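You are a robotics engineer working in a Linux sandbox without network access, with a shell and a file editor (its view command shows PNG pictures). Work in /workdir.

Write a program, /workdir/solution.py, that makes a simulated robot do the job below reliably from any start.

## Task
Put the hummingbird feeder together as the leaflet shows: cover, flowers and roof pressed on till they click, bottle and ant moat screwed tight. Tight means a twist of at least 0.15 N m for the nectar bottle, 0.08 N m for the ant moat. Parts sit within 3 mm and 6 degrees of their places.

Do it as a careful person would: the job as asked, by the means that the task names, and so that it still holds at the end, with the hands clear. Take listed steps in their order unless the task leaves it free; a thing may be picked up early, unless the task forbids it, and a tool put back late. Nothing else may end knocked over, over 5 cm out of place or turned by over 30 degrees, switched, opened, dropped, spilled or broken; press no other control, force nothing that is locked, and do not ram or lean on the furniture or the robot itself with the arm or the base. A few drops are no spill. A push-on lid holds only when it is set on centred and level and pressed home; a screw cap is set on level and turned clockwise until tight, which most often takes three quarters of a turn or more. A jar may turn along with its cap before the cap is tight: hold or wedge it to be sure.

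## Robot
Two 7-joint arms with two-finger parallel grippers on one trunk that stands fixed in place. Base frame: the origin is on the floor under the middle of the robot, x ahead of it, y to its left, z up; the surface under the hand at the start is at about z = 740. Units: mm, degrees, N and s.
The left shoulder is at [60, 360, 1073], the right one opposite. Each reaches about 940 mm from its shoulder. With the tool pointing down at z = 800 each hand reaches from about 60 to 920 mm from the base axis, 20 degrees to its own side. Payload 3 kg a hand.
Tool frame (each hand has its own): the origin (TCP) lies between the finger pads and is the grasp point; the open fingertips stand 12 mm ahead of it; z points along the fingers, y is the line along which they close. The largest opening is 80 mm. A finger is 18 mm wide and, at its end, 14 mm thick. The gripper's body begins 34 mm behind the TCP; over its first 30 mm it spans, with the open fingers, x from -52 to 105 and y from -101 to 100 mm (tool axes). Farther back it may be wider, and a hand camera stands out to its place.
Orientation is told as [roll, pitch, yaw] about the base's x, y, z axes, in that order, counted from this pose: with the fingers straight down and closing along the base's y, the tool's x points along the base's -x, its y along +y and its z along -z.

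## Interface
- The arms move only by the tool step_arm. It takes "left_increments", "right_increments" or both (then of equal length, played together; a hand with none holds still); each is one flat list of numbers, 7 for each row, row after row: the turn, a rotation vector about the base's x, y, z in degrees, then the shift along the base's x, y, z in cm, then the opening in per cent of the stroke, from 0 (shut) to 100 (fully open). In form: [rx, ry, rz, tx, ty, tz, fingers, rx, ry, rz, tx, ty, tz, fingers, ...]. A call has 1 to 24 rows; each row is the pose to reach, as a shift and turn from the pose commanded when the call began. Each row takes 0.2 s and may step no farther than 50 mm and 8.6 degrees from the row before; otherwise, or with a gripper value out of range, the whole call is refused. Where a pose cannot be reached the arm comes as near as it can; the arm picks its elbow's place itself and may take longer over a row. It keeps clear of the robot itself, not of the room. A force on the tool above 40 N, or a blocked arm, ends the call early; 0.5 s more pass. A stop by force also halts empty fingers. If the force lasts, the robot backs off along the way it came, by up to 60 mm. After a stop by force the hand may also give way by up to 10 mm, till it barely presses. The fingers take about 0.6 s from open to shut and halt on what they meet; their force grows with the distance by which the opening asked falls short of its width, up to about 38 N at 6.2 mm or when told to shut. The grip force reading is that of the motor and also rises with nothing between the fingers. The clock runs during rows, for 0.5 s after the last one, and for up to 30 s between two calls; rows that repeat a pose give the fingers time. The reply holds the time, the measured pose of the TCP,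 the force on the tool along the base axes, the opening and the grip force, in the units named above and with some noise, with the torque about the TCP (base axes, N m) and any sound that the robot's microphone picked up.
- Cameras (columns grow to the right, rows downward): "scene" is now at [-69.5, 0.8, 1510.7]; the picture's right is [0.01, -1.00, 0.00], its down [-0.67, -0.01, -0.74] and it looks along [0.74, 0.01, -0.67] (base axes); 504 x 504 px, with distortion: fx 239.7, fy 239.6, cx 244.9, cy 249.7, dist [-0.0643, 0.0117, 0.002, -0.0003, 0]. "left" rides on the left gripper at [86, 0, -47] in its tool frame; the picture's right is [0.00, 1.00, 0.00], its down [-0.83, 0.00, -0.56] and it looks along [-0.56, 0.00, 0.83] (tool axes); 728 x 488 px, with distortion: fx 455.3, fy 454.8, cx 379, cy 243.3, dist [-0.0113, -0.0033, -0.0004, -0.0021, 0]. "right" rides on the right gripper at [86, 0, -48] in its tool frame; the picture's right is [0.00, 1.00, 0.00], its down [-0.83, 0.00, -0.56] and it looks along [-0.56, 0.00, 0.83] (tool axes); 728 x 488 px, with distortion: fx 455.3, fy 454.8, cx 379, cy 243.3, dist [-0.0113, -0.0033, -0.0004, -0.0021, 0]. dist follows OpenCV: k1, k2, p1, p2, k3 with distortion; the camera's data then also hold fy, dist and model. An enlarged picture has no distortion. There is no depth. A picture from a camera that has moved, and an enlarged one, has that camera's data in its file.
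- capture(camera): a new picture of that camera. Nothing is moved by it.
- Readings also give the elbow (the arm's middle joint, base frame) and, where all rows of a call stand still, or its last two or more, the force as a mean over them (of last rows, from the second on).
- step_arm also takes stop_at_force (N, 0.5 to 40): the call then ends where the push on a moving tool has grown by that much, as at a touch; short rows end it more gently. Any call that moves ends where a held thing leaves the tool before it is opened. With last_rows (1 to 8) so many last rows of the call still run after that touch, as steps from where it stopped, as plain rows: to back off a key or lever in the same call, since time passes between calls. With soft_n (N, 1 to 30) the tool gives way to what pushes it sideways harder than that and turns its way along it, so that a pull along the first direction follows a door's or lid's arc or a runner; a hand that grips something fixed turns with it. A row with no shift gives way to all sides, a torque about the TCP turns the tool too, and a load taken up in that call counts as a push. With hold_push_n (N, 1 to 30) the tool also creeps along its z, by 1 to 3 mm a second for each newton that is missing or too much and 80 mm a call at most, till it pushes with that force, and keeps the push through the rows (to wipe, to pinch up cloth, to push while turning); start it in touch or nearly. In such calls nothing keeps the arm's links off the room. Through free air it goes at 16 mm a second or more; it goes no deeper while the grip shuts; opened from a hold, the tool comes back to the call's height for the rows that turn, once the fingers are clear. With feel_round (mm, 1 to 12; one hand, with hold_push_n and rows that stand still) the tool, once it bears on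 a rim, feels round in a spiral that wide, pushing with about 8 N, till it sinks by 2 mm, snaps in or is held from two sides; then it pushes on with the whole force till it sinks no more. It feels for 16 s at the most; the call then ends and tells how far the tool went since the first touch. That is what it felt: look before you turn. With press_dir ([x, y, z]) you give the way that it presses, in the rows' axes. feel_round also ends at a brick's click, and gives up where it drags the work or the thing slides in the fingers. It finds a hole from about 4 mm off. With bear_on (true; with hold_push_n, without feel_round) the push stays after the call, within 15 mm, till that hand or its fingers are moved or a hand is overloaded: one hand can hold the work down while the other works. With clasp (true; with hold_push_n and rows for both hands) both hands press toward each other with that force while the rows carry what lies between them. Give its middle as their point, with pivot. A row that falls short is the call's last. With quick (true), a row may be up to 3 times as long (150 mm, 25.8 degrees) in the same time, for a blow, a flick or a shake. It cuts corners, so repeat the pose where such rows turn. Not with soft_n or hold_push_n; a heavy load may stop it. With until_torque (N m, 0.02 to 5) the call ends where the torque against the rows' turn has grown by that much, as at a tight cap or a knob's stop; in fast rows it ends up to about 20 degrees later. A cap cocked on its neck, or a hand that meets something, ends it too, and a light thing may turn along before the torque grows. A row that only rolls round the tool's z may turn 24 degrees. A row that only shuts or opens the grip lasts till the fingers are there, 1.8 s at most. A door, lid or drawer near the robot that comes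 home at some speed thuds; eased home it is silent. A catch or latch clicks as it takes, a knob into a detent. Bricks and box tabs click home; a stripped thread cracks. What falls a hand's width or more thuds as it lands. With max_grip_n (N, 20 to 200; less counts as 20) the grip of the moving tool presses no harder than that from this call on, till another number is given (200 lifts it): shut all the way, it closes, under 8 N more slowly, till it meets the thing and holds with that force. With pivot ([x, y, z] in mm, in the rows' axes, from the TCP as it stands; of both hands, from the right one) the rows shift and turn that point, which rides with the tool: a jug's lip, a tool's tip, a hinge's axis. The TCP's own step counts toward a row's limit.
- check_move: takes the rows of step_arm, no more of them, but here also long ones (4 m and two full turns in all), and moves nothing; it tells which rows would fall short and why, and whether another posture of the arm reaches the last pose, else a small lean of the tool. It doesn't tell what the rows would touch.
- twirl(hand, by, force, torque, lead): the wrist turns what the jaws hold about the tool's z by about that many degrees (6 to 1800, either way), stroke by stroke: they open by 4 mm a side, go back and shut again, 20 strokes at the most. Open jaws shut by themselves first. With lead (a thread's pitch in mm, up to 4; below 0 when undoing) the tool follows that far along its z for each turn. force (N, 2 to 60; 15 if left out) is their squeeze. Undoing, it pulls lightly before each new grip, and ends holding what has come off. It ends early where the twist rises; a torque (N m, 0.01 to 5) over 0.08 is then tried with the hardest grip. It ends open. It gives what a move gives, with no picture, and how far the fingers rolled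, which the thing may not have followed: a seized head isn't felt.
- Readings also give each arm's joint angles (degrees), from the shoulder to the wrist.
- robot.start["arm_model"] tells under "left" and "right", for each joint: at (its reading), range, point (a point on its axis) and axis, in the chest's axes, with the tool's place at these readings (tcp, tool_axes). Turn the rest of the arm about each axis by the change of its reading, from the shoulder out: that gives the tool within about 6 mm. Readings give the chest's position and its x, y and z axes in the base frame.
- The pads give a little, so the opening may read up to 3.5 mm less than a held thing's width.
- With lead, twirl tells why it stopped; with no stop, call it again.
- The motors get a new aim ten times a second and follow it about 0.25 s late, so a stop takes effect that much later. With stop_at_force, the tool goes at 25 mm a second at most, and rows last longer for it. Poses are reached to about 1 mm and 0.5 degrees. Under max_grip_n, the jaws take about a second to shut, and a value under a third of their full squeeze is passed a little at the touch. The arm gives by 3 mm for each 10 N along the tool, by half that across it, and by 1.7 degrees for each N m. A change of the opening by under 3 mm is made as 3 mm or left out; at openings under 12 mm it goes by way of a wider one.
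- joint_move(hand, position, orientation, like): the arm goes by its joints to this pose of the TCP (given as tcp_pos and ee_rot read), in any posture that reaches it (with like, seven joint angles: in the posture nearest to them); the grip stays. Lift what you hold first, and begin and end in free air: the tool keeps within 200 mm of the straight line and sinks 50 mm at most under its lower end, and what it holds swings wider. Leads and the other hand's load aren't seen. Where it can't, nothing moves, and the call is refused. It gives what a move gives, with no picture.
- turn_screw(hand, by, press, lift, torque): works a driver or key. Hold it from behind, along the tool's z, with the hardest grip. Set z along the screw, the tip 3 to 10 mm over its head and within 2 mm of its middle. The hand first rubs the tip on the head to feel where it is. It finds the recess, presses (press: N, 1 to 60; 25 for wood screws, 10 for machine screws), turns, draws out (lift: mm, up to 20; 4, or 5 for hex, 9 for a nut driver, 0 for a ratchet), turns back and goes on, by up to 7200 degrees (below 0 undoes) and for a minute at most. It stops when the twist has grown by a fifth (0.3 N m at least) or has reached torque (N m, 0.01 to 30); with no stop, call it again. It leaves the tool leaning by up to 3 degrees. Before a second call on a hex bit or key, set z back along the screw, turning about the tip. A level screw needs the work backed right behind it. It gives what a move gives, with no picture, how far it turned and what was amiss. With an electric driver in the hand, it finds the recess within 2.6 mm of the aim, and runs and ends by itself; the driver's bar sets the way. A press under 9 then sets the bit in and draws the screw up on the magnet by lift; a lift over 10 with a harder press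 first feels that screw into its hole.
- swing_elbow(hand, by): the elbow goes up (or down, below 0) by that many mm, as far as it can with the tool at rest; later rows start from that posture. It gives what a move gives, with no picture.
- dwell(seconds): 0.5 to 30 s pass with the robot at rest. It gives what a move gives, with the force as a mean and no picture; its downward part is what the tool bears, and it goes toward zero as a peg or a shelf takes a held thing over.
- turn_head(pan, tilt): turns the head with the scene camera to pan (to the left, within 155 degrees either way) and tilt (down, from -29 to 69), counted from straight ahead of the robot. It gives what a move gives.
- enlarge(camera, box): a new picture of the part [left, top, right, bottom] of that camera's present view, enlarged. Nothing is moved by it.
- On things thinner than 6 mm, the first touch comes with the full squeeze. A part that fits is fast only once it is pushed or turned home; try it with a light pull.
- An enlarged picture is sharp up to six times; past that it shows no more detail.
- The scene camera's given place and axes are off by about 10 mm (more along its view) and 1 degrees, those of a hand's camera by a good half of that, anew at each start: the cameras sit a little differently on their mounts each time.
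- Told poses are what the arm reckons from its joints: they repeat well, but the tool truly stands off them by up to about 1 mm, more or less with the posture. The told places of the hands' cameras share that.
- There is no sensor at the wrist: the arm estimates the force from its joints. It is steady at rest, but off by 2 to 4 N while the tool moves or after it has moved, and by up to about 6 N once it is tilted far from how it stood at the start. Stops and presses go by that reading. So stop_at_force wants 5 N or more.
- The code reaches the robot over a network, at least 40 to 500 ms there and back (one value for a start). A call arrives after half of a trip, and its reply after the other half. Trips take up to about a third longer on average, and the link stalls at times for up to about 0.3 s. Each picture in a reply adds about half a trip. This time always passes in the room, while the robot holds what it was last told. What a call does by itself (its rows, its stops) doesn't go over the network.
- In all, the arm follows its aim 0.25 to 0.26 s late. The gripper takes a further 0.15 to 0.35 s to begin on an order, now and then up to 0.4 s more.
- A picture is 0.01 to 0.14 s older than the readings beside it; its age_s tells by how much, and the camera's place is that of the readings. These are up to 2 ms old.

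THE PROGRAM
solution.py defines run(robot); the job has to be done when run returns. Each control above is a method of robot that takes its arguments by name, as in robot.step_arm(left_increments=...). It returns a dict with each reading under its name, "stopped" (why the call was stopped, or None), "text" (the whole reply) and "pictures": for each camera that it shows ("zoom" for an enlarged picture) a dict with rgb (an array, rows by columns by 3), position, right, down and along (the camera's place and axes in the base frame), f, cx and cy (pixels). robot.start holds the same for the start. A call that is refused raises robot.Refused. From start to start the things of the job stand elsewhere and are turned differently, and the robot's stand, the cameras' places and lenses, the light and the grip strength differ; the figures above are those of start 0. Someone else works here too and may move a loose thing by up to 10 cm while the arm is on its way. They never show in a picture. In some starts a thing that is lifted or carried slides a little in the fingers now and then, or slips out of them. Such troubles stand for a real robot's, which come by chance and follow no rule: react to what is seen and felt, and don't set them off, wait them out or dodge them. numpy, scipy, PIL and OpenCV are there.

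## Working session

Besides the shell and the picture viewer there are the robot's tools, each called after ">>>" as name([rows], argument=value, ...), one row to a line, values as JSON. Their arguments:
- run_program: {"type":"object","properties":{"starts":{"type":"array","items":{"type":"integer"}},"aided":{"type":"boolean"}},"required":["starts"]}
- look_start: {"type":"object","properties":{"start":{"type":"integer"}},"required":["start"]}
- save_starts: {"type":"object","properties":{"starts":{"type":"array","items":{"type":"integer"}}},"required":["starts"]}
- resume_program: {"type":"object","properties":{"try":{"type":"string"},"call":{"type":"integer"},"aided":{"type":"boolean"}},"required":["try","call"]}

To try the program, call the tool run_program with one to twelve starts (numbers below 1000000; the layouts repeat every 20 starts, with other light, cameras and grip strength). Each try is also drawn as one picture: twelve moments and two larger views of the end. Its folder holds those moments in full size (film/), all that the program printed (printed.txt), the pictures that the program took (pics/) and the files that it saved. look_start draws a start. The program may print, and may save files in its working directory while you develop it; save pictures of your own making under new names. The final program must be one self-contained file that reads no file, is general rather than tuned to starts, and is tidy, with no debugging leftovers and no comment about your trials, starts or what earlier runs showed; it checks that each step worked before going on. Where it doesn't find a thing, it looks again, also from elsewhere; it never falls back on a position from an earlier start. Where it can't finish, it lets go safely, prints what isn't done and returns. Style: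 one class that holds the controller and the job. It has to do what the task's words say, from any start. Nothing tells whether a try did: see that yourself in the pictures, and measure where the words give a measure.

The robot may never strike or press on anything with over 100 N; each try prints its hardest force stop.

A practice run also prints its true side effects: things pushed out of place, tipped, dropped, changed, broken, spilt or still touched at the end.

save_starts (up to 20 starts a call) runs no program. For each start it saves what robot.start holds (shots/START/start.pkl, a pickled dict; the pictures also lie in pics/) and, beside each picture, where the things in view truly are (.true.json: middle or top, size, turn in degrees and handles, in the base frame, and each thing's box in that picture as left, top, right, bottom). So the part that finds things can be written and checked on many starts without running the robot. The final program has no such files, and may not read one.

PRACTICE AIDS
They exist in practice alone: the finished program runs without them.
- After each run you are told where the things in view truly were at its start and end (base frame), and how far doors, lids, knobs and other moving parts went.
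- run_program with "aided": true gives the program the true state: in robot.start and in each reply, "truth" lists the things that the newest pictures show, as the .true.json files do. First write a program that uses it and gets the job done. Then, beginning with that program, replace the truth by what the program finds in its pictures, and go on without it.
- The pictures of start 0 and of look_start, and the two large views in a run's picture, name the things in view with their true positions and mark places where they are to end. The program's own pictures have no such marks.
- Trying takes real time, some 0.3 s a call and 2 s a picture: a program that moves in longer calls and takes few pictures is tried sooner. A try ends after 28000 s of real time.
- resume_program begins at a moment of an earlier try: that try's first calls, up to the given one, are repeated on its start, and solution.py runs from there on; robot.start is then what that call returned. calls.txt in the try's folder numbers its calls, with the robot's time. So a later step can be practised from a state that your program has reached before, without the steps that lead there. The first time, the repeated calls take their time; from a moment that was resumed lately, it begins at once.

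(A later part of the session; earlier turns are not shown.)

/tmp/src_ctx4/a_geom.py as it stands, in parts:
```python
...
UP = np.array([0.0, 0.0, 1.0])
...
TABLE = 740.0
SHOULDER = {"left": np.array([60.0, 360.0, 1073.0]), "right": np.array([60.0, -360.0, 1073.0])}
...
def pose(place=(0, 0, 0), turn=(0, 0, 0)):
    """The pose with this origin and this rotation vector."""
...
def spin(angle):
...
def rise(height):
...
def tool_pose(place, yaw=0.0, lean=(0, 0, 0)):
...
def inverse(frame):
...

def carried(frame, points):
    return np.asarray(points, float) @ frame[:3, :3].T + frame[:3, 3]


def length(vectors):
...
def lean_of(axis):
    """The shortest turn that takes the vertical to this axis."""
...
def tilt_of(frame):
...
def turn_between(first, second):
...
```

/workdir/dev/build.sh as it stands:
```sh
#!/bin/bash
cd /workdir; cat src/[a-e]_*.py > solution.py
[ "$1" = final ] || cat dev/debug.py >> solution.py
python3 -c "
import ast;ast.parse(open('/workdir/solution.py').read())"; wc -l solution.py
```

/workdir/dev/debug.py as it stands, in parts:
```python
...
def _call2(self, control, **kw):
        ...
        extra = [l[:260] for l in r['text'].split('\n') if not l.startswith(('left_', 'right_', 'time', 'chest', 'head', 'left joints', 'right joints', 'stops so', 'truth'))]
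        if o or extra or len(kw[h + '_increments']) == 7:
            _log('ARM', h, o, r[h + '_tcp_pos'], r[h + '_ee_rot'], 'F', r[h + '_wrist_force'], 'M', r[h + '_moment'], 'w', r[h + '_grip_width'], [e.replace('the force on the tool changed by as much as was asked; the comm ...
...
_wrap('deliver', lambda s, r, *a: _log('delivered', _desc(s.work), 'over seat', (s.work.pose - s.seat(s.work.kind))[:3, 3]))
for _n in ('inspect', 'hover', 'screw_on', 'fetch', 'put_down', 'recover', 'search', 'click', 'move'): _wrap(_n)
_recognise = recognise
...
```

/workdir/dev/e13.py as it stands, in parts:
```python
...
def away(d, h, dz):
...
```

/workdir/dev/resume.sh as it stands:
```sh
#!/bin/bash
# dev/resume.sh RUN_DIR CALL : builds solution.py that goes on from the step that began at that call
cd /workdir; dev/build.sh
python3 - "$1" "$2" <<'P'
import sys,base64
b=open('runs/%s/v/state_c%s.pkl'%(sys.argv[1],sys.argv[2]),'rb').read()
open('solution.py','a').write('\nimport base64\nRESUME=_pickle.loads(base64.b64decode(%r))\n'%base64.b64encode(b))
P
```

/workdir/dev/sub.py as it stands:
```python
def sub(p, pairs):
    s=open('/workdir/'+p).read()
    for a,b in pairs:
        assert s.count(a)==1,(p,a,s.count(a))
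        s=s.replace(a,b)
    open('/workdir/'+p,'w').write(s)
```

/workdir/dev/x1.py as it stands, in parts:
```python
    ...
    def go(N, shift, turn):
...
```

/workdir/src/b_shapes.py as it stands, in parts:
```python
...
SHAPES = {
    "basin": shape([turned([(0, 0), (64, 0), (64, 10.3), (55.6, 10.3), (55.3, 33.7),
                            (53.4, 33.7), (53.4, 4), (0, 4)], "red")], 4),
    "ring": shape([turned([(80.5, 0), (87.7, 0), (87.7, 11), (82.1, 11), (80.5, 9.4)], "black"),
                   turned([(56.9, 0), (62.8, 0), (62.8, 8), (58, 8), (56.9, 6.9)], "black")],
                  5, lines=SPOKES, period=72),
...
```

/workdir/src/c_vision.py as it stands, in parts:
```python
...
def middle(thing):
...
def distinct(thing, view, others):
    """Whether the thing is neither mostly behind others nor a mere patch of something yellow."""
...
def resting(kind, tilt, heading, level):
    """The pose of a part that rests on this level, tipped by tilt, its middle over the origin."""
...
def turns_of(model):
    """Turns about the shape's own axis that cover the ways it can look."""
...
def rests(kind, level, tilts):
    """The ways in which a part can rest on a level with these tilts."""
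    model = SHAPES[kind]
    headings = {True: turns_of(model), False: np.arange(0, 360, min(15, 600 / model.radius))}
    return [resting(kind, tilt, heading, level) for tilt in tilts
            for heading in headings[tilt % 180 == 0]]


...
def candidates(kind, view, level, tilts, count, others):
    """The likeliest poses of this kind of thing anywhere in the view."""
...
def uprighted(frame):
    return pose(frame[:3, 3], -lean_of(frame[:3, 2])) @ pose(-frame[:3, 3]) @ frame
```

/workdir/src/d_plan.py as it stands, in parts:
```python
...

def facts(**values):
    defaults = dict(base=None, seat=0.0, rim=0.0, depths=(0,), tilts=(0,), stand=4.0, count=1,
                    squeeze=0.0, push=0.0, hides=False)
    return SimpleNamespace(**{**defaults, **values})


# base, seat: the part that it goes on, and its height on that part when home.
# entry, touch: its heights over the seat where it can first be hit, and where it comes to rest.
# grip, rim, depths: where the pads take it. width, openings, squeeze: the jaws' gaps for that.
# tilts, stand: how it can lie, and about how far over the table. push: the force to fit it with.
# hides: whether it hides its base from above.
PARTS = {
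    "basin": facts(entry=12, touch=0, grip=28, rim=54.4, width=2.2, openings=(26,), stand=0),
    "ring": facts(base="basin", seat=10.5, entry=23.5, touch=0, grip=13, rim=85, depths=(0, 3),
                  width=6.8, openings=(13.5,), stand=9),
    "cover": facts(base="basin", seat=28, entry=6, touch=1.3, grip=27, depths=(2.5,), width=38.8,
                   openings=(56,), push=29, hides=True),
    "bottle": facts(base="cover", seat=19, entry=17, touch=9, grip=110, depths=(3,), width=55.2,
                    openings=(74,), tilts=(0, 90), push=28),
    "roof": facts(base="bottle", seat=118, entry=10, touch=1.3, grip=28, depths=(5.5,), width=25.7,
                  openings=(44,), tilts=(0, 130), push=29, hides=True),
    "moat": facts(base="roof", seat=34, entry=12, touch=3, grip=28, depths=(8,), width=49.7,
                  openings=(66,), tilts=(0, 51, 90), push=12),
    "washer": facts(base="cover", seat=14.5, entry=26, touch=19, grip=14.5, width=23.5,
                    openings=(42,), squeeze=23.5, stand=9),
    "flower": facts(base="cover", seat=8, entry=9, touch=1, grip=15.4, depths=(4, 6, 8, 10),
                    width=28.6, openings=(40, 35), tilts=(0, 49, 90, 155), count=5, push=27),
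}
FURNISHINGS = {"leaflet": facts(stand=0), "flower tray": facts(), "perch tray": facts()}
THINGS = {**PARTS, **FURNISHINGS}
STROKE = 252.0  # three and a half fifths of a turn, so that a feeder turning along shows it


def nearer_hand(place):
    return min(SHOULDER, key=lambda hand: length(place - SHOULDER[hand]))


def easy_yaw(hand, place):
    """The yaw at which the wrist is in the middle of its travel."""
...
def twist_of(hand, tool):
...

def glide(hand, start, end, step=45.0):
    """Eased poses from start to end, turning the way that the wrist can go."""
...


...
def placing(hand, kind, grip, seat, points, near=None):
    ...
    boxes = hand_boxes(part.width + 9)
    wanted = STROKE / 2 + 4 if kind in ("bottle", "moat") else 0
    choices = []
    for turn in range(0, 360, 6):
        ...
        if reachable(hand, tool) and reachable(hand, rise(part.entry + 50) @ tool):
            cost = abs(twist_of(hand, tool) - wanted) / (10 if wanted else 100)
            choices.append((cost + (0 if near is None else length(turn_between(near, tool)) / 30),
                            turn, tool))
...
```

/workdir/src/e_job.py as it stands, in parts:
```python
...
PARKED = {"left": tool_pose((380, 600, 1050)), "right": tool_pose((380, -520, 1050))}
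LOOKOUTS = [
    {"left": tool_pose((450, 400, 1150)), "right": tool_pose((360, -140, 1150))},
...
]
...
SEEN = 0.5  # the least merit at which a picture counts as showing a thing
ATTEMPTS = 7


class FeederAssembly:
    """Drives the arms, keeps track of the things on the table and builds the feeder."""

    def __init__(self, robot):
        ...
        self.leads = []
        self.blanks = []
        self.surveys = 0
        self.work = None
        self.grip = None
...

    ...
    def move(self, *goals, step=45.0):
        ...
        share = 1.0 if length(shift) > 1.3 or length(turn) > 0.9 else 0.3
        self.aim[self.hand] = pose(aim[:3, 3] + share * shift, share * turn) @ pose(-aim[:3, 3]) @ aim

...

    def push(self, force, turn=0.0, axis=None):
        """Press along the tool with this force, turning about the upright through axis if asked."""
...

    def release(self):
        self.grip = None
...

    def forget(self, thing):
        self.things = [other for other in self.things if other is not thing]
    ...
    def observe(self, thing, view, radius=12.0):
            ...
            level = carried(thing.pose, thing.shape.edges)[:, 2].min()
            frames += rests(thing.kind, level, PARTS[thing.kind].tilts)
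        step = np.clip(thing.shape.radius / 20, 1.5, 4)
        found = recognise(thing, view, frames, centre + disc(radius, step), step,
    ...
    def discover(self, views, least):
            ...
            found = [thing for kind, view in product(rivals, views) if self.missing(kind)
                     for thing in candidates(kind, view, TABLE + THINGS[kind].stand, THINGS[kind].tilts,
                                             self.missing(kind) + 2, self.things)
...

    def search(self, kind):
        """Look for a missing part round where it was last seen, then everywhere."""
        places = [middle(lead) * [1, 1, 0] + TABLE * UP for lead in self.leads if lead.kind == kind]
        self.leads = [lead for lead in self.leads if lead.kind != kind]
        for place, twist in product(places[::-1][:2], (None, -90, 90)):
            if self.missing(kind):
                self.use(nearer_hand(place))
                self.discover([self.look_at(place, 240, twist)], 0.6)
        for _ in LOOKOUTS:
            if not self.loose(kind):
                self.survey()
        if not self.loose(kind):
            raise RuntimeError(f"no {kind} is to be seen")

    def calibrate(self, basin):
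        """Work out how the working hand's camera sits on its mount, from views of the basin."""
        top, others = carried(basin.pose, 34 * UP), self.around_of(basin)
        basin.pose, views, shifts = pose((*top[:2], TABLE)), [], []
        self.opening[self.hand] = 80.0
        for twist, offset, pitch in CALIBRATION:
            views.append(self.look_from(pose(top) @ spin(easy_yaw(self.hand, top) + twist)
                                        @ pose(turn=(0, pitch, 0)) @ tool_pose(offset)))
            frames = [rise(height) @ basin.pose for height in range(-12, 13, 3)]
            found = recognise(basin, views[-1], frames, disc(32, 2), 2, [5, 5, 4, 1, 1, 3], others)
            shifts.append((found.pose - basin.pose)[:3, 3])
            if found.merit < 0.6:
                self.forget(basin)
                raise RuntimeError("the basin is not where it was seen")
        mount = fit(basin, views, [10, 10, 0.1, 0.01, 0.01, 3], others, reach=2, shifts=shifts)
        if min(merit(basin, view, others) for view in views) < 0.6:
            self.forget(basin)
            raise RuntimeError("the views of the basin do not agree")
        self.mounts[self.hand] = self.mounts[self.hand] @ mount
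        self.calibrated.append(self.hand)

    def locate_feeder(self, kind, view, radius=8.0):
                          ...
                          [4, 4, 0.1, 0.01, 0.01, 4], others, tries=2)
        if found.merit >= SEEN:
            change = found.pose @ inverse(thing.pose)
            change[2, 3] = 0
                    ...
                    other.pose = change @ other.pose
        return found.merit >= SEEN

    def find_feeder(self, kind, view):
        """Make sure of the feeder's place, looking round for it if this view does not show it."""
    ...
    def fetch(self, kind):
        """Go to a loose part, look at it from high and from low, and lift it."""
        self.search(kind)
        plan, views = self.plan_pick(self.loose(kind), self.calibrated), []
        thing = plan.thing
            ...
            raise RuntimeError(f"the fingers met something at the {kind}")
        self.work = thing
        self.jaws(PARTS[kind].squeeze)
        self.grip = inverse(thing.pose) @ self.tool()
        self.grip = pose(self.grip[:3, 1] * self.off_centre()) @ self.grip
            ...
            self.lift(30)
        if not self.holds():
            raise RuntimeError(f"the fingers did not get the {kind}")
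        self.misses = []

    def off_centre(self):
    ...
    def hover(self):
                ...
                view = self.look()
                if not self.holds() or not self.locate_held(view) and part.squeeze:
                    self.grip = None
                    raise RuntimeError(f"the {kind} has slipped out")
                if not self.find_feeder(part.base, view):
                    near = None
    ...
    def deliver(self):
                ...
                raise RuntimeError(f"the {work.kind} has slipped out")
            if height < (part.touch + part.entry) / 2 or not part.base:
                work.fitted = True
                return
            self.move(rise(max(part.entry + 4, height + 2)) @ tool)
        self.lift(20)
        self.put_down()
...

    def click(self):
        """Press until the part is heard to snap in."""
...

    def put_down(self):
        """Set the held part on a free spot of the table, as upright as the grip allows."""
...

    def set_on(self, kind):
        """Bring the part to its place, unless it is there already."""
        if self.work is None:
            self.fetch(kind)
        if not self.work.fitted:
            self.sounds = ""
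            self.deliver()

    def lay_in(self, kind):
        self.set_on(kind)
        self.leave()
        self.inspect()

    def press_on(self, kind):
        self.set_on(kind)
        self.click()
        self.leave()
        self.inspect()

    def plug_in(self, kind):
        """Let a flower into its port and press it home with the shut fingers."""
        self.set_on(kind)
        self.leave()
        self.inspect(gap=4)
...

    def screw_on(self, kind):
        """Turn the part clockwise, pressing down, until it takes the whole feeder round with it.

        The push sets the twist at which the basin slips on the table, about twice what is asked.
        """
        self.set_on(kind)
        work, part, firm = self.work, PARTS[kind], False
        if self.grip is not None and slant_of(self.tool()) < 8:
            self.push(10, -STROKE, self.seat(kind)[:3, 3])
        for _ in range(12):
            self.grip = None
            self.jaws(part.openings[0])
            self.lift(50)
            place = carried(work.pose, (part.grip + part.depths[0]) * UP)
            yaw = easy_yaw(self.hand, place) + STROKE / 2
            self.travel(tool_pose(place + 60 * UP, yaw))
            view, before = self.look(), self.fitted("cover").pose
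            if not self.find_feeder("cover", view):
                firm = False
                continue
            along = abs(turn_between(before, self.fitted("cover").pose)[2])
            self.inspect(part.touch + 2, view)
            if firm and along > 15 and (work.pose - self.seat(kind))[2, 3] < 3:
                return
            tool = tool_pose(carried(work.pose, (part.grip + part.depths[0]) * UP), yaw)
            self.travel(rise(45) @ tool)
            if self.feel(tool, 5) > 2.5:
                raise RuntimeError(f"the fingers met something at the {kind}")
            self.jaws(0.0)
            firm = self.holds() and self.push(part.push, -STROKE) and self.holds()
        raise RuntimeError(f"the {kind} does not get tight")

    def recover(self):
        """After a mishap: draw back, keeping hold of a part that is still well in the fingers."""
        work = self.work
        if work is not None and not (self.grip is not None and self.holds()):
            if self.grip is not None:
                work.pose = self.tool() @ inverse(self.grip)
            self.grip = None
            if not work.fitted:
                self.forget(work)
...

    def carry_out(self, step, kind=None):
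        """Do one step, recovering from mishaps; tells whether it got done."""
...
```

```bash
cd /workdir && cp -r src src_025 && cat > /tmp/ed.py <<'E'
exec(open('dev/sub.py').read())
sub('src/a_geom.py', [('''def carried(frame, points):''', '''def swivelled(frame, turn):
    """The frame turned about its own origin by this rotation vector in base axes."""
    return pose(frame[:3, 3], turn) @ pose(-frame[:3, 3]) @ frame


def carried(frame, points):''')])
sub('src/c_vision.py', [
('''    headings = {True: turns_of(model), False: np.arange(0, 360, min(15, 600 / model.radius))}
    return [resting(kind, tilt, heading, level) for tilt in tilts
            for heading in headings[tilt % 180 == 0]]
''','''    frames = []
    for tilt in tilts:
        swing = model.radius * np.sin(np.radians(tilt))
        headings = np.arange(0, 360, min(15, 600 / swing)) if tilt % 180 else turns_of(model)
        frames += [resting(kind, tilt, heading, level) for heading in headings]
    return frames
'''),
('''    return pose(frame[:3, 3], -lean_of(frame[:3, 2])) @ pose(-frame[:3, 3]) @ frame
''','''    return swivelled(frame, -lean_of(frame[:3, 2]))
''')])
s=open('src/d_plan.py').read()
a=s.index('def facts('); b=s.index('def nearer_hand')
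s=s[:a]+'''def facts(**values):
    defaults = dict(base=None, seat=0.0, rim=0.0, depths=(0,), tilts=(0,), leans=(), stand=4.0,
                    count=1, squeeze=0.0, hides=False)
    return SimpleNamespace(**{**defaults, **values})


# base, seat: the part that it goes on, and its height on that part when home.
# entry, touch: its heights over the seat where it is clear, and where it comes to rest.
# grip, rim, depths: where the pads take it. width, openings, squeeze: the jaws' gaps for that.
# tilts, leans: how it can lie as a rule, and after a fall. stand: about how far over the table.
# hides: whether it hides its base from above. pitch, push: its thread, and the push to tighten it.
PARTS = {
    "basin": facts(entry=12, touch=0, grip=28, rim=54.4, width=2.2, openings=(26,), stand=0,
                   leans=(7, 14)),
    "ring": facts(base="basin", seat=10.5, entry=23.5, touch=0, grip=13, rim=85, depths=(0, 3),
                  width=6.8, openings=(13.5,), stand=9, leans=(5, 10, 16)),
    "cover": facts(base="basin", seat=28, entry=6, touch=1.3, grip=27, depths=(2.5,), width=38.8,
                   openings=(56, 48), leans=(7, 14, 22), hides=True),
    "bottle": facts(base="cover", seat=19, entry=21, touch=9, grip=110, depths=(3,), width=55.2,
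                    openings=(74, 66), tilts=(0, 90), leans=(83, 97, 180), pitch=3, push=20),
    "roof": facts(base="bottle", seat=118, entry=10, touch=1.3, grip=28, depths=(5.5, 8), width=25.7,
                  openings=(44, 35), tilts=(0, 130), leans=(12, 24, 118, 142), hides=True),
    "moat": facts(base="roof", seat=34, entry=12, touch=3, grip=28, depths=(8,), width=49.7,
                  openings=(66, 58), tilts=(0, 51, 90), leans=(12, 38, 64, 77, 105), pitch=1, push=12),
    "washer": facts(base="cover", seat=14.5, entry=32, touch=20, grip=14.5, width=22.5,
                    openings=(42,), squeeze=22.5, stand=9, leans=(14, 28)),
    "flower": facts(base="cover", seat=8, entry=9, touch=1, grip=15.4, depths=(4, 6, 8, 10), count=5,
                    width=28.6, openings=(40, 35), tilts=(0, 49, 90, 155), leans=(22, 70, 120, 180)),
}
FURNISHINGS = {"leaflet": facts(stand=0), "flower tray": facts(), "perch tray": facts()}
THINGS = {**PARTS, **FURNISHINGS}


'''+s[b:]
open('src/d_plan.py','w').write(s)
sub('src/d_plan.py', [
('''def glide(hand''','''def strained(hand, tool, force):
    """The pose to command so that the tool keeps its place and bears straight down with this force.

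    The loaded arm gives outward as well as upward, which would lever the work sideways.
    """
    reach = (tool[:3, 3] - SHOULDER[hand]) * [1, 1, 0] / 620
    give = 0.12 * reach + (0.3 + 0.25 * reach @ reach) * UP
    return pose(-force * give) @ swivelled(tool, 0.033 * force * np.cross(UP, reach))


def glide(hand'''),
('''    wanted = STROKE / 2 + 4 if kind in ("bottle", "moat") else 0
''',''),
('''            cost = abs(twist_of(hand, tool) - wanted) / (10 if wanted else 100)
''','''            cost = abs(twist_of(hand, tool)) / 100
''')])
s=open('src/e_job.py').read()
def cut(s, a, b, new):
    i=s.index(a); j=s.index(b,i); return s[:i]+new+s[j:]
s=cut(s,'    def push(self','    def release(','''    def bear(self, rest, force):
        """Bear straight down with this force, from the resting pose at the tool's present height."""
        rest[2, 3] = self.tool()[2, 3]
        if not self.play([strained(self.hand, rest, force)] * 2):
            raise RuntimeError("the push was stopped")

    def press(self):
        """Press ever harder until a catch snaps in, or in full if one has been heard to let go."""
        rest = self.aim[self.hand].copy()
        for force in PRESSES:
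            if "snap" not in self.sounds or "pop" in self.sounds:
                self.bear(rest, force)
        self.bear(rest, 0)
        self.sounds = self.sounds.replace("pop", "")

    def stroke(self, force, turn):
        """Turn the held part clockwise along its thread, bearing down with this force."""
        rest, pitch = self.aim[self.hand].copy(), PARTS[self.work.kind].pitch
        self.bear(rest, 0.7 * force)
        self.bear(rest, force)
        poses = [rise(-pitch * angle / 360) @ swivelled(rest, -angle * UP)
                 for angle in np.linspace(0, turn, int(turn / 8.4) + 2)[1:]]
        if not self.play([strained(self.hand, tool, force) for tool in poses]):
            raise RuntimeError("the turn was stopped")
        self.bear(poses[-1], 0)

    def holds(self):
        """Whether the part is in the fingers: by their gap, and a soft part also by sight."""
        part, width = PARTS[self.work.kind], self.readings[f"{self.hand}_grip_width"]
        return (width > 0.4 and abs(width - part.width) < 4
                and (not part.squeeze or self.locate_held(self.look())))

''')
s=cut(s,'    def search(self','    def calibrate(','''    def search(self, kind):
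        """Look for a missing part round where it was last seen, on the feeder, then everywhere."""
        places = [middle(lead) * [1, 1, 0] + TABLE * UP for lead in self.leads if lead.kind == kind]
        self.leads = [lead for lead in self.leads if lead.kind != kind]
        if places and self.missing(kind):
            self.strayed.add(kind)
        for place, twist in product(places[::-1][:2], (None, -90, 90)):
            if self.missing(kind):
                self.use(nearer_hand(place))
                self.discover([self.look_at(place, 240, twist)], 0.6)
        for twist in (-70, 70):
            if self.missing(kind) and PARTS[kind].base and (places or not self.loose(kind)):
                self.search_feeder(kind, twist)
        for _ in LOOKOUTS:
            if not self.work and not self.loose(kind):
                self.survey()
        if not self.work and not self.loose(kind):
            raise RuntimeError(f"no {kind} is to be seen")

    def search_feeder(self, kind, twist):
        """Look for a missing part on the feeder, where it may even have fallen into its place."""
        part, seat = PARTS[kind], self.seat(kind)
        axis = self.fitted(part.base).pose[:3, 3]
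        view = self.look_at(np.r_[axis[:2], seat[2, 3] + SHAPES[kind].height], 150, twist)
        found = [thing for thing in candidates(kind, view, seat[2, 3] + 4, self.tilts(kind), 3, self.things)
                 if thing.merit > 0.62 and length((middle(thing) - axis)[:2]) < 65
                 and distinct(thing, view, self.things)]
        if found:
            thing = max(found, key=lambda thing: thing.merit)
            self.things.append(thing)
            x, y, z = (thing.pose - seat)[:3, 3]
            if np.hypot(x, y) < 3.5 and z < part.touch + 4 and tilt_of(thing.pose) < 10:
                self.work, thing.fitted = thing, True

''')
s=cut(s,'    def click(self','    def put_down(','''    def take_hold(self, yaw):
        """Come down on the part that stands on its place and shut the fingers on it."""
        part = PARTS[self.work.kind]
        tool = tool_pose(carried(self.work.pose, (part.grip + part.depths[0]) * UP), yaw)
        self.opening[self.hand] = part.openings[0]
        self.travel(rise(45) @ tool)
        if self.feel(tool, 5) > 2.5:
            raise RuntimeError(f"the fingers met something at the {self.work.kind}")
        self.jaws(0.0)
        self.grip = inverse(self.work.pose) @ self.tool()
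        if not self.holds():
            raise RuntimeError(f"the fingers did not get the {self.work.kind}")

    def click(self):
        """Press the part until it is heard to snap in."""
        self.press()
        if "snap" not in self.sounds:
            raise RuntimeError(f"the {self.work.kind} does not click")
        self.work.pose[2, 3] = self.seat(self.work.kind)[2, 3]

''')
s=cut(s,'    def set_on(self','    def lay_in(','''    def set_on(self, kind):
        """Bring the part to its place, unless it is there already."""
        if self.work is None:
            self.sounds = ""
            self.search(kind)
        if self.work is None:
            self.fetch(kind)
        if not self.work.fitted:
            self.deliver()

''')
s=cut(s,'    def press_on(self','    def plug_in(','''    def press_on(self, kind):
        self.set_on(kind)
        if self.grip is None:
            self.inspect(gap=4)
            self.take_hold(easy_yaw(self.hand, self.work.pose[:3, 3]))
        self.click()
        self.leave()
        self.inspect()

''')
s=cut(s,'    def screw_on(self','    def carry_out(','''    def screw_on(self, kind):
        """Turn the part clockwise until it takes the whole feeder round with it, under a firm push.

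        The push sets the twist at which the basin slips on the table: about 0.011 N m for each
        newton, which comes to more than one and a half times what is asked.
        """
        self.set_on(kind)
        self.leave()
        work, part, turn, firm = self.work, PARTS[kind], 0, False
        for _ in range(18):
            place = carried(work.pose, (part.grip + part.depths[0]) * UP)
            yaw = easy_yaw(self.hand, place) + STROKE / 2
            self.opening[self.hand] = part.openings[0]
            self.travel(tool_pose(place + 50 * UP, yaw))
            view, before = self.look(), self.fitted("cover").pose
            if not self.find_feeder("cover", view):
                turn = 0
                continue
            along = abs(turn_between(before, self.fitted("cover").pose)[2])
            self.inspect(part.touch + 2, view)
            seated = turn and along > 12 and (work.pose - self.seat(kind))[2, 3] < 3.5
            if seated and firm and "pop" not in self.sounds:
                return
            self.take_hold(yaw)
            if "pop" in self.sounds:
                self.press()
            firm, turn = seated, LAST_STROKE if seated else STROKE
            self.stroke(part.push if firm else 10, turn)
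            self.leave()
        raise RuntimeError(f"the {kind} does not get tight")

    def recover(self):
        """After a mishap: draw back, keeping hold only of a loose part that is well in the fingers."""
        work = self.work
        if work is not None and (work.fitted or self.grip is None or not self.holds()):
            if self.grip is not None and not work.fitted:
                work.pose = self.tool() @ inverse(self.grip)
            self.grip = None
            if not work.fitted:
                self.forget(work)
                self.work = None
            self.jaws(max(self.readings[f"{self.hand}_grip_width"], PARTS[work.kind].openings[0]))
        if self.tool()[2, 3] < 1040:
            self.lift(40)

    def withdraw(self, _):
        """Set down whatever is still held and take the hand away."""
        if self.work is not None:
            self.recover()
        if self.grip is not None:
            self.put_down()
        self.travel(PARKED[self.hand])

''')
open('src/e_job.py','w').write(s)
sub('src/e_job.py', [
('''ATTEMPTS = 7
''','''ATTEMPTS = 7
PRESSES = (8, 12, 16, 20, 24, 28, 32, 32, 32, 32, 32)
# The feeder looks the same after each fifth of a turn. These strokes leave it in between, so that
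# it shows when it has turned along.
STROKE, LAST_STROKE = 180.0, 48.0
'''),
('''        self.blanks = []
''','''        self.blanks = []
        self.strayed = set()
'''),
('''pose(aim[:3, 3] + share * shift, share * turn) @ pose(-aim[:3, 3]) @ aim''','''pose(share * shift) @ swivelled(aim, share * turn)'''),
('''    def forget(self, thing):''','''    def tilts(self, kind):
        return THINGS[kind].tilts + THINGS[kind].leans * (kind in self.strayed)

    def forget(self, thing):'''),
('''            frames += rests(thing.kind, level, PARTS[thing.kind].tilts)
''','''            frames += rests(thing.kind, level, self.tilts(thing.kind))
            if tilt_of(thing.pose) > 2:
                frames += [frames[0] @ spin(turn) for turn in turns_of(thing.shape) if turn]
'''),
('''TABLE + THINGS[kind].stand, THINGS[kind].tilts,''','''TABLE + THINGS[kind].stand, self.tilts(kind),'''),
('''        if found.merit >= SEEN:
            change''','''        seen = found.merit >= (0.38 if kind == "bottle" else SEEN)  # the bottle is see-through
        if seen:
            change'''),
('''        return found.merit >= SEEN

    def find_feeder''','''        return seen

    def find_feeder'''),
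('''        self.search(kind)
        plan, views = self.plan_pick''','''        plan, views = self.plan_pick'''),
('''        self.work = thing
        self.jaws(PARTS[kind].squeeze)
''','''        if PARTS[kind].squeeze:  # a flat part: the fingertips go by touch, just over its support
            self.feel(self.tool() @ rise(6), 1)
            self.move(self.tool() @ rise(-0.6))
            thing.pose[2, 3] = self.tool()[2, 3] - 13
        self.work = thing
        self.jaws(PARTS[kind].squeeze)
'''),
('''                if not self.holds() or not self.locate_held(view) and part.squeeze:
                    self.grip = None
                    raise RuntimeError(f"the {kind} has slipped out")
''','''                if not self.holds():
                    raise RuntimeError(f"the {kind} has slipped out")
                self.locate_held(view)
'''),
('''            if height < (part.touch + part.entry) / 2 or not part.base:
                work.fitted = True
''','''            limit = (part.touch + part.entry) / 2 if part.base else np.inf
            if height > limit and self.locate_held(self.look()):  # it may have slid in the fingers
                height = (work.pose - self.seat(work.kind))[2, 3]
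            if height <= limit:
                work.fitted = True
'''),
('''            self.move(rise(max(part.entry + 4, height + 2)) @ tool)
''','''            self.lift(max(part.entry + 4 - height, 2))
            home = rise((self.seat(work.kind) @ self.grip - home)[2, 3]) @ home
'''),
])
E
python3 /tmp/ed.py && sed -i "s/for _n in ('inspect', 'hover', 'screw_on', 'fetch', 'put_down', 'recover', 'search', 'click', 'move'): _wrap(_n)/for _n in ('inspect', 'hover', 'fetch', 'put_down', 'recover', 'search', 'click', 'move', 'take_hold'): _wrap(_n)\n_wrap('bear', lambda s, r, rest, f: _log('bear', f, 'd', (s.tool() - rest)[:3, 3], 'F', _S.reply[s.hand + '_wrist_force'], 'M', _S.reply[s.hand + '_moment'], _S.reply.get('heard') or ''))\n_wrap('search_feeder', lambda s, r, k, t: _log('search_feeder', [_desc(t) for t in s.things if t.kind == k]))/" dev/debug.py && python3 - <<'E'
exec(open('/workdir/dev/sub.py').read())
sub('/workdir/dev/debug.py',[("        if o or extra or len(kw[h + '_increments']) == 7:","        if o or extra or len(kw[h + '_increments']) == 7 or (self.work and self.work.fitted and self.grip is not None and len(kw[h + '_increments']) > 30):")])
E
dev/resume.sh 025_start0 283
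```

```text
1618 solution.pyTraceback (most recent call last):
  File "<stdin>", line 2, in <module>
  File "<string>", line 2, in sub
FileNotFoundError: [Errno 2] No such file or directory: '/workdir//workdir/dev/debug.py'
```

```bash
cd /workdir && python3 - <<'E'
exec(open('/workdir/dev/sub.py').read())
sub('dev/debug.py',[("        if o or extra or len(kw[h + '_increments']) == 7:","        if o or extra or len(kw[h + '_increments']) == 7 or (self.work and self.work.fitted and self.grip is not None and len(kw[h + '_increments']) > 30):")])
E
dev/resume.sh 025_start0 283
```

```text
1618 solution.py
```

>>> resume_program(try="runs/025_start0", call=283, aided=true)

```text
start 0: the program ran to its end; ended at 887 s after 147 calls; force stops 0; side effects: none; picture: runs/027_start0/film.png
truly, at the start (base frame, mm): feeder basin middle [689.0, 187.0, 757.0], turned -169.0 degrees; perch ring middle [701.0, 520.0, 757.0], turned -78.0 degrees; neck washer middle [662.0, 364.0, 754.0], turned -78.0 degrees; feeder cover middle [769.0, -64.0, 762.0], turned -96.0 degrees; feeder flower middle [647.0, -13.0, 759.0], turned -96.0 degrees; feeder flower middle [659.0, -88.0, 756.0], turned 50.0 degrees; feeder flower middle [518.0, -128.0, 752.0], turned -80.0 degrees; feeder flower middle [471.0, -43.0, 752.0], turned -101.0 degrees; feeder flower middle [623.0, -236.0, 759.0], turned -4.0 degrees; nectar bottle middle [772.0, -175.0, 808.0], turned -96.0 degrees; copper roof middle [784.0, 389.0, 769.0], turned -78.0 degrees; ant moat middle [705.0, -238.0, 775.0], turned -96.0 degrees; perch tray middle [710.0, 476.0, 748.0], turned -78.0 degrees; flower tray middle [716.0, -133.0, 751.0], turned -96.0 degrees
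truly, at the end (base frame, mm): feeder basin middle [469.0, 125.0, 757.0], turned 166.0 degrees; perch ring middle [469.0, 125.0, 756.0], turned -22.0 degrees; feeder cover middle [469.0, 125.0, 786.0], turned 59.0 degrees; feeder flower middle [460.0, 86.0, 788.0], turned 58.0 degrees; feeder flower middle [500.0, 151.0, 788.0], turned 166.0 degrees; feeder flower middle [454.0, 162.0, 788.0], turned -19.0 degrees; feeder flower middle [429.0, 122.0, 788.0], turned 36.0 degrees; feeder flower middle [503.0, 104.0, 788.0], turned 51.0 degrees; nectar bottle middle [469.0, 125.0, 851.0], turned 47.0 degrees; copper roof middle [469.0, 125.0, 928.0], turned 14.0 degrees; ant moat middle [469.0, 125.0, 970.0], turned 81.0 degrees; yellow t-shirt middle [660.0, 802.0, 762.0], its own corners (two of the hem, then the upper outer ends) [[683.0, 751.0, 743.0], [654.0, 806.0, 742.0], [722.0, 834.0, 741.0], [545.0, 758.0, 741.0]], the middle of its top edge [625.0, 847.0, 742.0], 22% lying open
The feeder is assembled.
```

```bash
cd /workdir; grep -E "bear|feeder|measure|ARM.*\{\}|RAISE|JOINTS|deliv|LOOK.*tw[89]" runs/027_start0/log.txt | sed -E 's/ +/ /g' | awk '!/feeder True roof/' | cut -c1-150 | head -75
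```

```text
 631.5 c9 ARM left {} [784.9, 389.5, 779.8] [0.2, 0.2, -36.2] F [-3.1, 0.1, -0.6] M [0.09, -0.46, 0.09] w 24.8 []
 636.3 c12 feeder True bottle [464.2 126.2 787.6] T0.0 y37 m0.70 ERR [0.2 0.2 0.6] trueT0 y-101 merit 0.51
 642.0 c15 delivered roof [465. 126.2 906.2] T0.2 y-41 m0.81 ERR [0.9 0.2 0.2] trueT0 y-119 over seat [0.8 0. 0.6]
 643.0 c16 bear 8 d [ 0.4 0.1 -0.3] F [-1.0, 0.4, 6.6] M [0.06, -0.17, 0.09] 
 644.0 c17 bear 12 d [ 0.7 0.2 -0.1] F [-0.9, -0.3, 10.1] M [0.04, -0.16, 0.15] 
 645.0 c18 bear 16 d [ 0.5 0.3 -0.2] F [-0.4, 0.1, 14.0] M [0.06, -0.13, 0.14] 
 646.0 c19 bear 20 d [ 0.5 0.2 -0.1] F [-0.8, 0.4, 16.9] M [0.07, -0.13, 0.14] 
 647.0 c20 ARM left {} [465.1, 125.5, 938.2] [0.3, 0.3, -77.4] F [-1.2, 1.0, 19.3] M [0.05, -0.22, 0.16] w 24.8 ['heard: snap']
 647.0 c20 bear 24 d [ 0.9 -0.2 -0.9] F [-1.2, 1.0, 19.3] M [0.05, -0.22, 0.16] snap
 648.0 c21 bear 0 d [ 0.2 -0. 0.1] F [-0.7, -0.3, 0.4] M [0.12, -0.11, 0.1] 
 649.2 c22 ARM left {} [464.3, 125.7, 938.2] [0.3, 0.3, -77.4] F [-1.4, -0.8, -0.5] M [0.17, -0.12, 0.1] w 34.9 []
 652.5 c25 measure True [0.8 0.1 0.3] roof [464.8 126.1 905.8] T0.2 y37 m0.88 ERR [0.7 0.2 0.8] trueT0 y-119
 668.7 c33 ARM right {} [704.5, -238.9, 780.6] [0.5, 0.0, 54.1] F [1.1, -0.1, 2.1] M [0.1, 0.11, 0.04] w 49.1 []
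 679.1 c39 delivered moat [463.4 124.9 942.2] T0.2 y43 m0.81 ERR [ 0.6 -1.1 0.2] trueT0 y-53 over seat [-0. -0. 2.6]
 680.8 c40 ARM right {} [463.3, 124.7, 979.1] [0.5, 0.0, 97.6] F [0.5, -0.1, 1.2] M [-0.01, 0.02, 0.09] w 59.2 []
 685.8 c43 LOOK 8 right [ 463.5 124.9 1028.4] tw90 sl0 j7 -119.5 cpu4
 685.8 c43 feeder True cover [462. 125.3 768.1] T0.0 y37 m0.87 ERR [ 0. -0.7 0.1] trueT0 y-89 merit 0.74
 685.8 c43 measure True [-0. 0. 3.] moat [462.6 125.6 942.5] T0.7 y37 m0.79 ERR [ 1. -0.2 0.5] trueT0 y-53
 692.8 c46 ARM right {} [462.5, 125.6, 978.7] [0.1, 0.1, -175.0] F [2.3, -1.7, -0.4] M [0.31, 0.2, 0.04] w 49.1 []
 693.8 c47 bear 7.0 d [-0.1 -0.1 0. ] F [2.4, -1.1, 7.7] M [0.21, 0.3, 0.03] 
 694.8 c48 bear 10 d [0.2 0.2 0. ] F [0.7, -1.0, 11.6] M [0.18, 0.03, -0.03] 
 699.6 c49 ARM right {} [461.7, 125.8, 978.2] [-0.1, 0.1, 13.4] F [-1.6, 2.3, 9.5] M [-0.08, 0.07, 0.05] w 49.1 []
 700.5 c50 ARM right {} [461.7, 125.8, 978.1] [0.0, 0.0, 5.0] F [-0.2, -0.2, 8.4] M [0.26, 0.21, 0.09] w 49.1 []
 701.5 c51 bear 0 d [-0.3 -0.2 0.1] F [-0.2, -0.1, -0.4] M [0.15, 0.22, 0.01] 
 702.5 c52 ARM right {} [462.7, 125.3, 978.2] [0.0, 0.1, 5.0] F [1.7, 0.2, -0.4] M [0.1, 0.24, 0.0] w 59.2 []
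 710.5 c56 LOOK 9 right [ 462.6 125. 1028.7] tw90 sl0 j7 -121.1 cpu5
 710.5 c56 feeder True cover [462.9 125. 768.1] T0.0 y37 m0.87 ERR [-0.1 -1. 0.1] trueT0 y-89 merit 0.70
 710.5 c56 measure True [-0. 0. 2.4] moat [463.5 125.5 942. ] T0.7 y37 m0.80 ERR [ 0.9 -0.4 1. ] trueT0 y127
 717.7 c59 ARM right {} [463.9, 125.4, 978.0] [0.1, 0.1, -174.8] F [0.5, 1.3, 0.1] M [-0.1, 0.0, 0.18] w 49.1 []
 718.7 c60 bear 7.0 d [ 0.1 -0.3 -0.1] F [2.5, 1.6, 8.5] M [-0.05, 0.02, 0.18] 
 719.7 c61 bear 10 d [ 0.1 -0.3 0. ] F [1.9, 1.0, 13.0] M [-0.12, 0.07, 0.16] 
 724.5 c62 ARM right {} [462.5, 125.9, 977.5] [0.0, 0.0, 13.5] F [-1.9, -2.5, 9.9] M [0.3, 0.13, 0.04] w 49.1 []
 725.5 c63 ARM right {} [462.4, 126.1, 977.5] [-0.1, -0.1, 5.2] F [-0.4, -0.7, 12.5] M [0.12, 0.15, 0.01] w 49.1 []
 726.5 c64 bear 0 d [-0.1 0.3 0.1] F [-0.1, 0.2, 0.3] M [-0.03, 0.2, 0.07] 
 727.7 c65 ARM right {} [463.8, 125.6, 977.6] [0.0, 0.1, 5.2] F [1.6, 0.1, -0.1] M [-0.05, 0.15, 0.04] w 59.2 []
 735.9 c69 LOOK 10 right [ 463.2 125.8 1027.8] tw90 sl0 j7 -123.0 cpu6
 735.9 c69 feeder True cover [463.4 125.5 768. ] T0.0 y37 m0.87 ERR [ 0.4 -0.5 0. ] trueT0 y-89 merit 0.72
 735.9 c69 measure True [0.1 0.1 2.2] moat [464.1 125.9 941.8] T0.6 y37 m0.80 ERR [ 1.4 -0.1 0.8] trueT0 y-52
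 742.9 c72 ARM right {} [464.3, 125.9, 977.8] [0.0, -0.1, -174.9] F [0.5, -0.1, 1.6] M [-0.03, 0.0, 0.11] w 49.1 []
 743.9 c73 bear 7.0 d [-0.1 -0.2 -0.1] F [2.0, 0.4, 9.6] M [0.02, 0.06, 0.11] 
 744.9 c74 bear 10 d [-0.2 -0.2 0. ] F [2.1, 0.2, 13.5] M [-0.01, 0.09, 0.11] 
 749.7 c75 ARM right {} [462.9, 125.9, 977.4] [-0.1, 0.0, 13.7] F [1.0, -1.6, 9.9] M [0.26, 0.32, 0.04] w 49.1 []
 750.5 c76 ARM right {} [463.2, 125.9, 977.4] [-0.1, 0.1, 5.4] F [-0.2, 0.1, 9.7] M [0.14, 0.26, 0.06] w 49.1 []
 751.5 c77 bear 0 d [-0.1 0. 0.1] F [0.2, 0.5, 0.2] M [0.05, 0.12, 0.04] 
 752.8 c78 ARM right {} [464.1, 125.9, 977.5] [-0.1, 0.1, 5.4] F [1.5, 0.7, -0.3] M [0.01, 0.08, 0.05] w 59.2 []
 760.8 c82 LOOK 11 right [ 464.2 126.1 1028.1] tw90 sl0 j7 -125.1 cpu8
 760.8 c82 feeder True cover [464.1 125.3 768. ] T0.0 y37 m0.87 ERR [ 0.1 -0.7 0. ] trueT0 y-89 merit 0.70
 760.8 c82 measure True [0. 0. 1.5] moat [464.7 125.8 941. ] T0.7 y37 m0.80 ERR [ 1.1 -0.1 1. ] trueT0 y128
 768.0 c85 ARM right {} [464.7, 125.6, 976.7] [0.1, -0.1, -174.9] F [0.9, 0.1, 0.9] M [0.14, 0.18, 0.15] w 49.1 []
 769.0 c86 bear 7.0 d [-0. -0.3 0. ] F [0.3, 0.7, 7.4] M [0.05, 0.25, 0.11] 
 770.0 c87 bear 10 d [-0.2 -0.4 -0.1] F [1.4, 0.4, 11.6] M [0.01, 0.25, 0.11] 
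 774.9 c88 ARM right {} [464.1, 126.0, 976.0] [0.0, 0.2, 13.5] F [1.2, -2.8, 10.4] M [0.4, 0.5, -0.01] w 49.1 []
 775.7 c89 ARM right {} [464.1, 126.0, 976.0] [0.0, 0.1, 5.7] F [-1.5, -1.1, 11.2] M [0.25, 0.17, 0.06] w 49.1 []
 776.7 c90 bear 0 d [-0.2 -0. 0.2] F [-1.1, 0.0, 1.4] M [0.19, 0.14, 0.15] 
 778.1 c91 ARM right {} [464.6, 125.8, 976.2] [0.1, 0.2, 5.2] F [0.5, -0.3, 0.5] M [0.15, 0.09, 0.13] w 59.2 []
 786.2 c95 LOOK 12 right [ 465.2 125.9 1027.2] tw90 sl0 j7 -126.4 cpu9
 786.2 c95 feeder True cover [464.7 125.6 768. ] T0.0 y37 m0.87 ERR [-0.3 -0.4 0. ] trueT0 y-89 merit 0.72
 786.2 c95 measure True [0.2 0. 1.1] moat [465.5 126. 940.6] T0.7 y37 m0.79 ERR [0.9 0.1 0.6] trueT0 y-52
 793.6 c98 ARM right {} [465.8, 125.8, 976.6] [0.1, 0.1, -174.8] F [1.8, 0.6, 1.4] M [0.11, 0.15, 0.05] w 49.1 []
 794.6 c99 bear 7.0 d [ 0.4 -0.3 -0.1] F [1.0, -0.8, 6.6] M [0.2, 0.05, 0.01] 
 795.7 c100 bear 10 d [ 0.3 -0.3 0. ] F [1.9, -0.5, 8.7] M [0.18, 0.03, 0.02] 
 800.5 c101 ARM right {} [464.6, 126.2, 976.1] [0.0, 0.3, 13.7] F [-1.2, 0.3, 10.4] M [0.18, 0.04, 0.0] w 49.1 []
 801.3 c102 ARM right {} [464.6, 126.1, 975.9] [0.0, 0.1, 5.4] F [0.1, -0.5, 10.1] M [0.39, 0.34, 0.02] w 49.1 []
 802.3 c103 bear 0 d [-0.2 0. 0.4] F [-0.4, -1.3, 1.3] M [0.27, 0.14, 0.05] 
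 803.5 c104 ARM right {} [466.6, 125.9, 975.7] [0.0, 0.3, 5.5] F [-0.2, 0.4, 0.5] M [0.0, -0.05, 0.04] w 59.2 []
 811.5 c108 LOOK 13 right [ 466.1 125.6 1026.3] tw90 sl0 j7 -128.4 cpu11
 811.5 c108 feeder True cover [466.2 126. 768. ] T0.0 y38 m0.87 ERR [ 0.2 -0. 0. ] trueT0 y-88 merit 0.71
 811.5 c108 measure True [ 0.1 -0. 0.6] moat [466.9 126.2 940.1] T0.7 y38 m0.80 ERR [1.2 0.3 1.1] trueT0 y128
 818.8 c111 ARM right {} [466.7, 125.8, 976.3] [0.0, 0.1, -175.0] F [1.7, 1.0, -1.3] M [0.04, 0.09, 0.07] w 49.1 []
 819.8 c112 bear 7.0 d [-0.1 -0.5 -0.1] F [1.4, 1.4, 6.6] M [0.0, 0.17, 0.06] 
 820.8 c113 bear 10 d [-0.4 -0.6 0. ] F [3.4, 1.0, 8.6] M [0.04, 0.25, 0.1] 
 825.6 c114 ARM right {} [466.1, 126.0, 975.6] [-0.1, 0.2, 13.4] F [-1.1, 0.5, 8.1] M [0.18, 0.18, 0.14] w 49.1 []
 826.4 c115 ARM right {} [466.5, 125.7, 975.6] [-0.1, 0.1, 5.5] F [1.5, -2.4, 9.5] M [0.27, 0.32, 0.16] w 49.1 []
 827.4 c116 bear 0 d [-0.5 -0.5 0. ] F [0.3, -0.2, 1.4] M [0.11, 0.11, 0.14] 
 828.6 c117 ARM right {} [467.2, 125.8, 975.6] [0.0, 0.1, 5.1] F [1.6, 0.8, 0.2] M [0.04, 0.2, 0.04] w 59.1 []
```

```bash
cd /workdir && dev/build.sh && cat > dev/sum.sh <<'E'
#!/bin/bash
# dev/sum.sh NNN : short summary of each try of a run
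for d in /workdir/runs/$1_start*; do echo "## $(basename $d): $(tail -1 $d/log.txt | cut -c1-14) $(grep -o 'cpu[0-9]*' $d/log.txt | tail -1) $(tail -1 $d/printed.txt | cut -c1-80)"
grep -E "RAISE|JOINTS|pop|thud|crack|Traceback" $d/log.txt | grep -v "bear " | sed -E "s/ +/ /g; s/RuntimeError//; s/ F \[.* w [0-9.]*//" | cut -c1-130 | head -${2:-8}; done
E
chmod +x dev/sum.sh
```

```text
1618 solution.py
```

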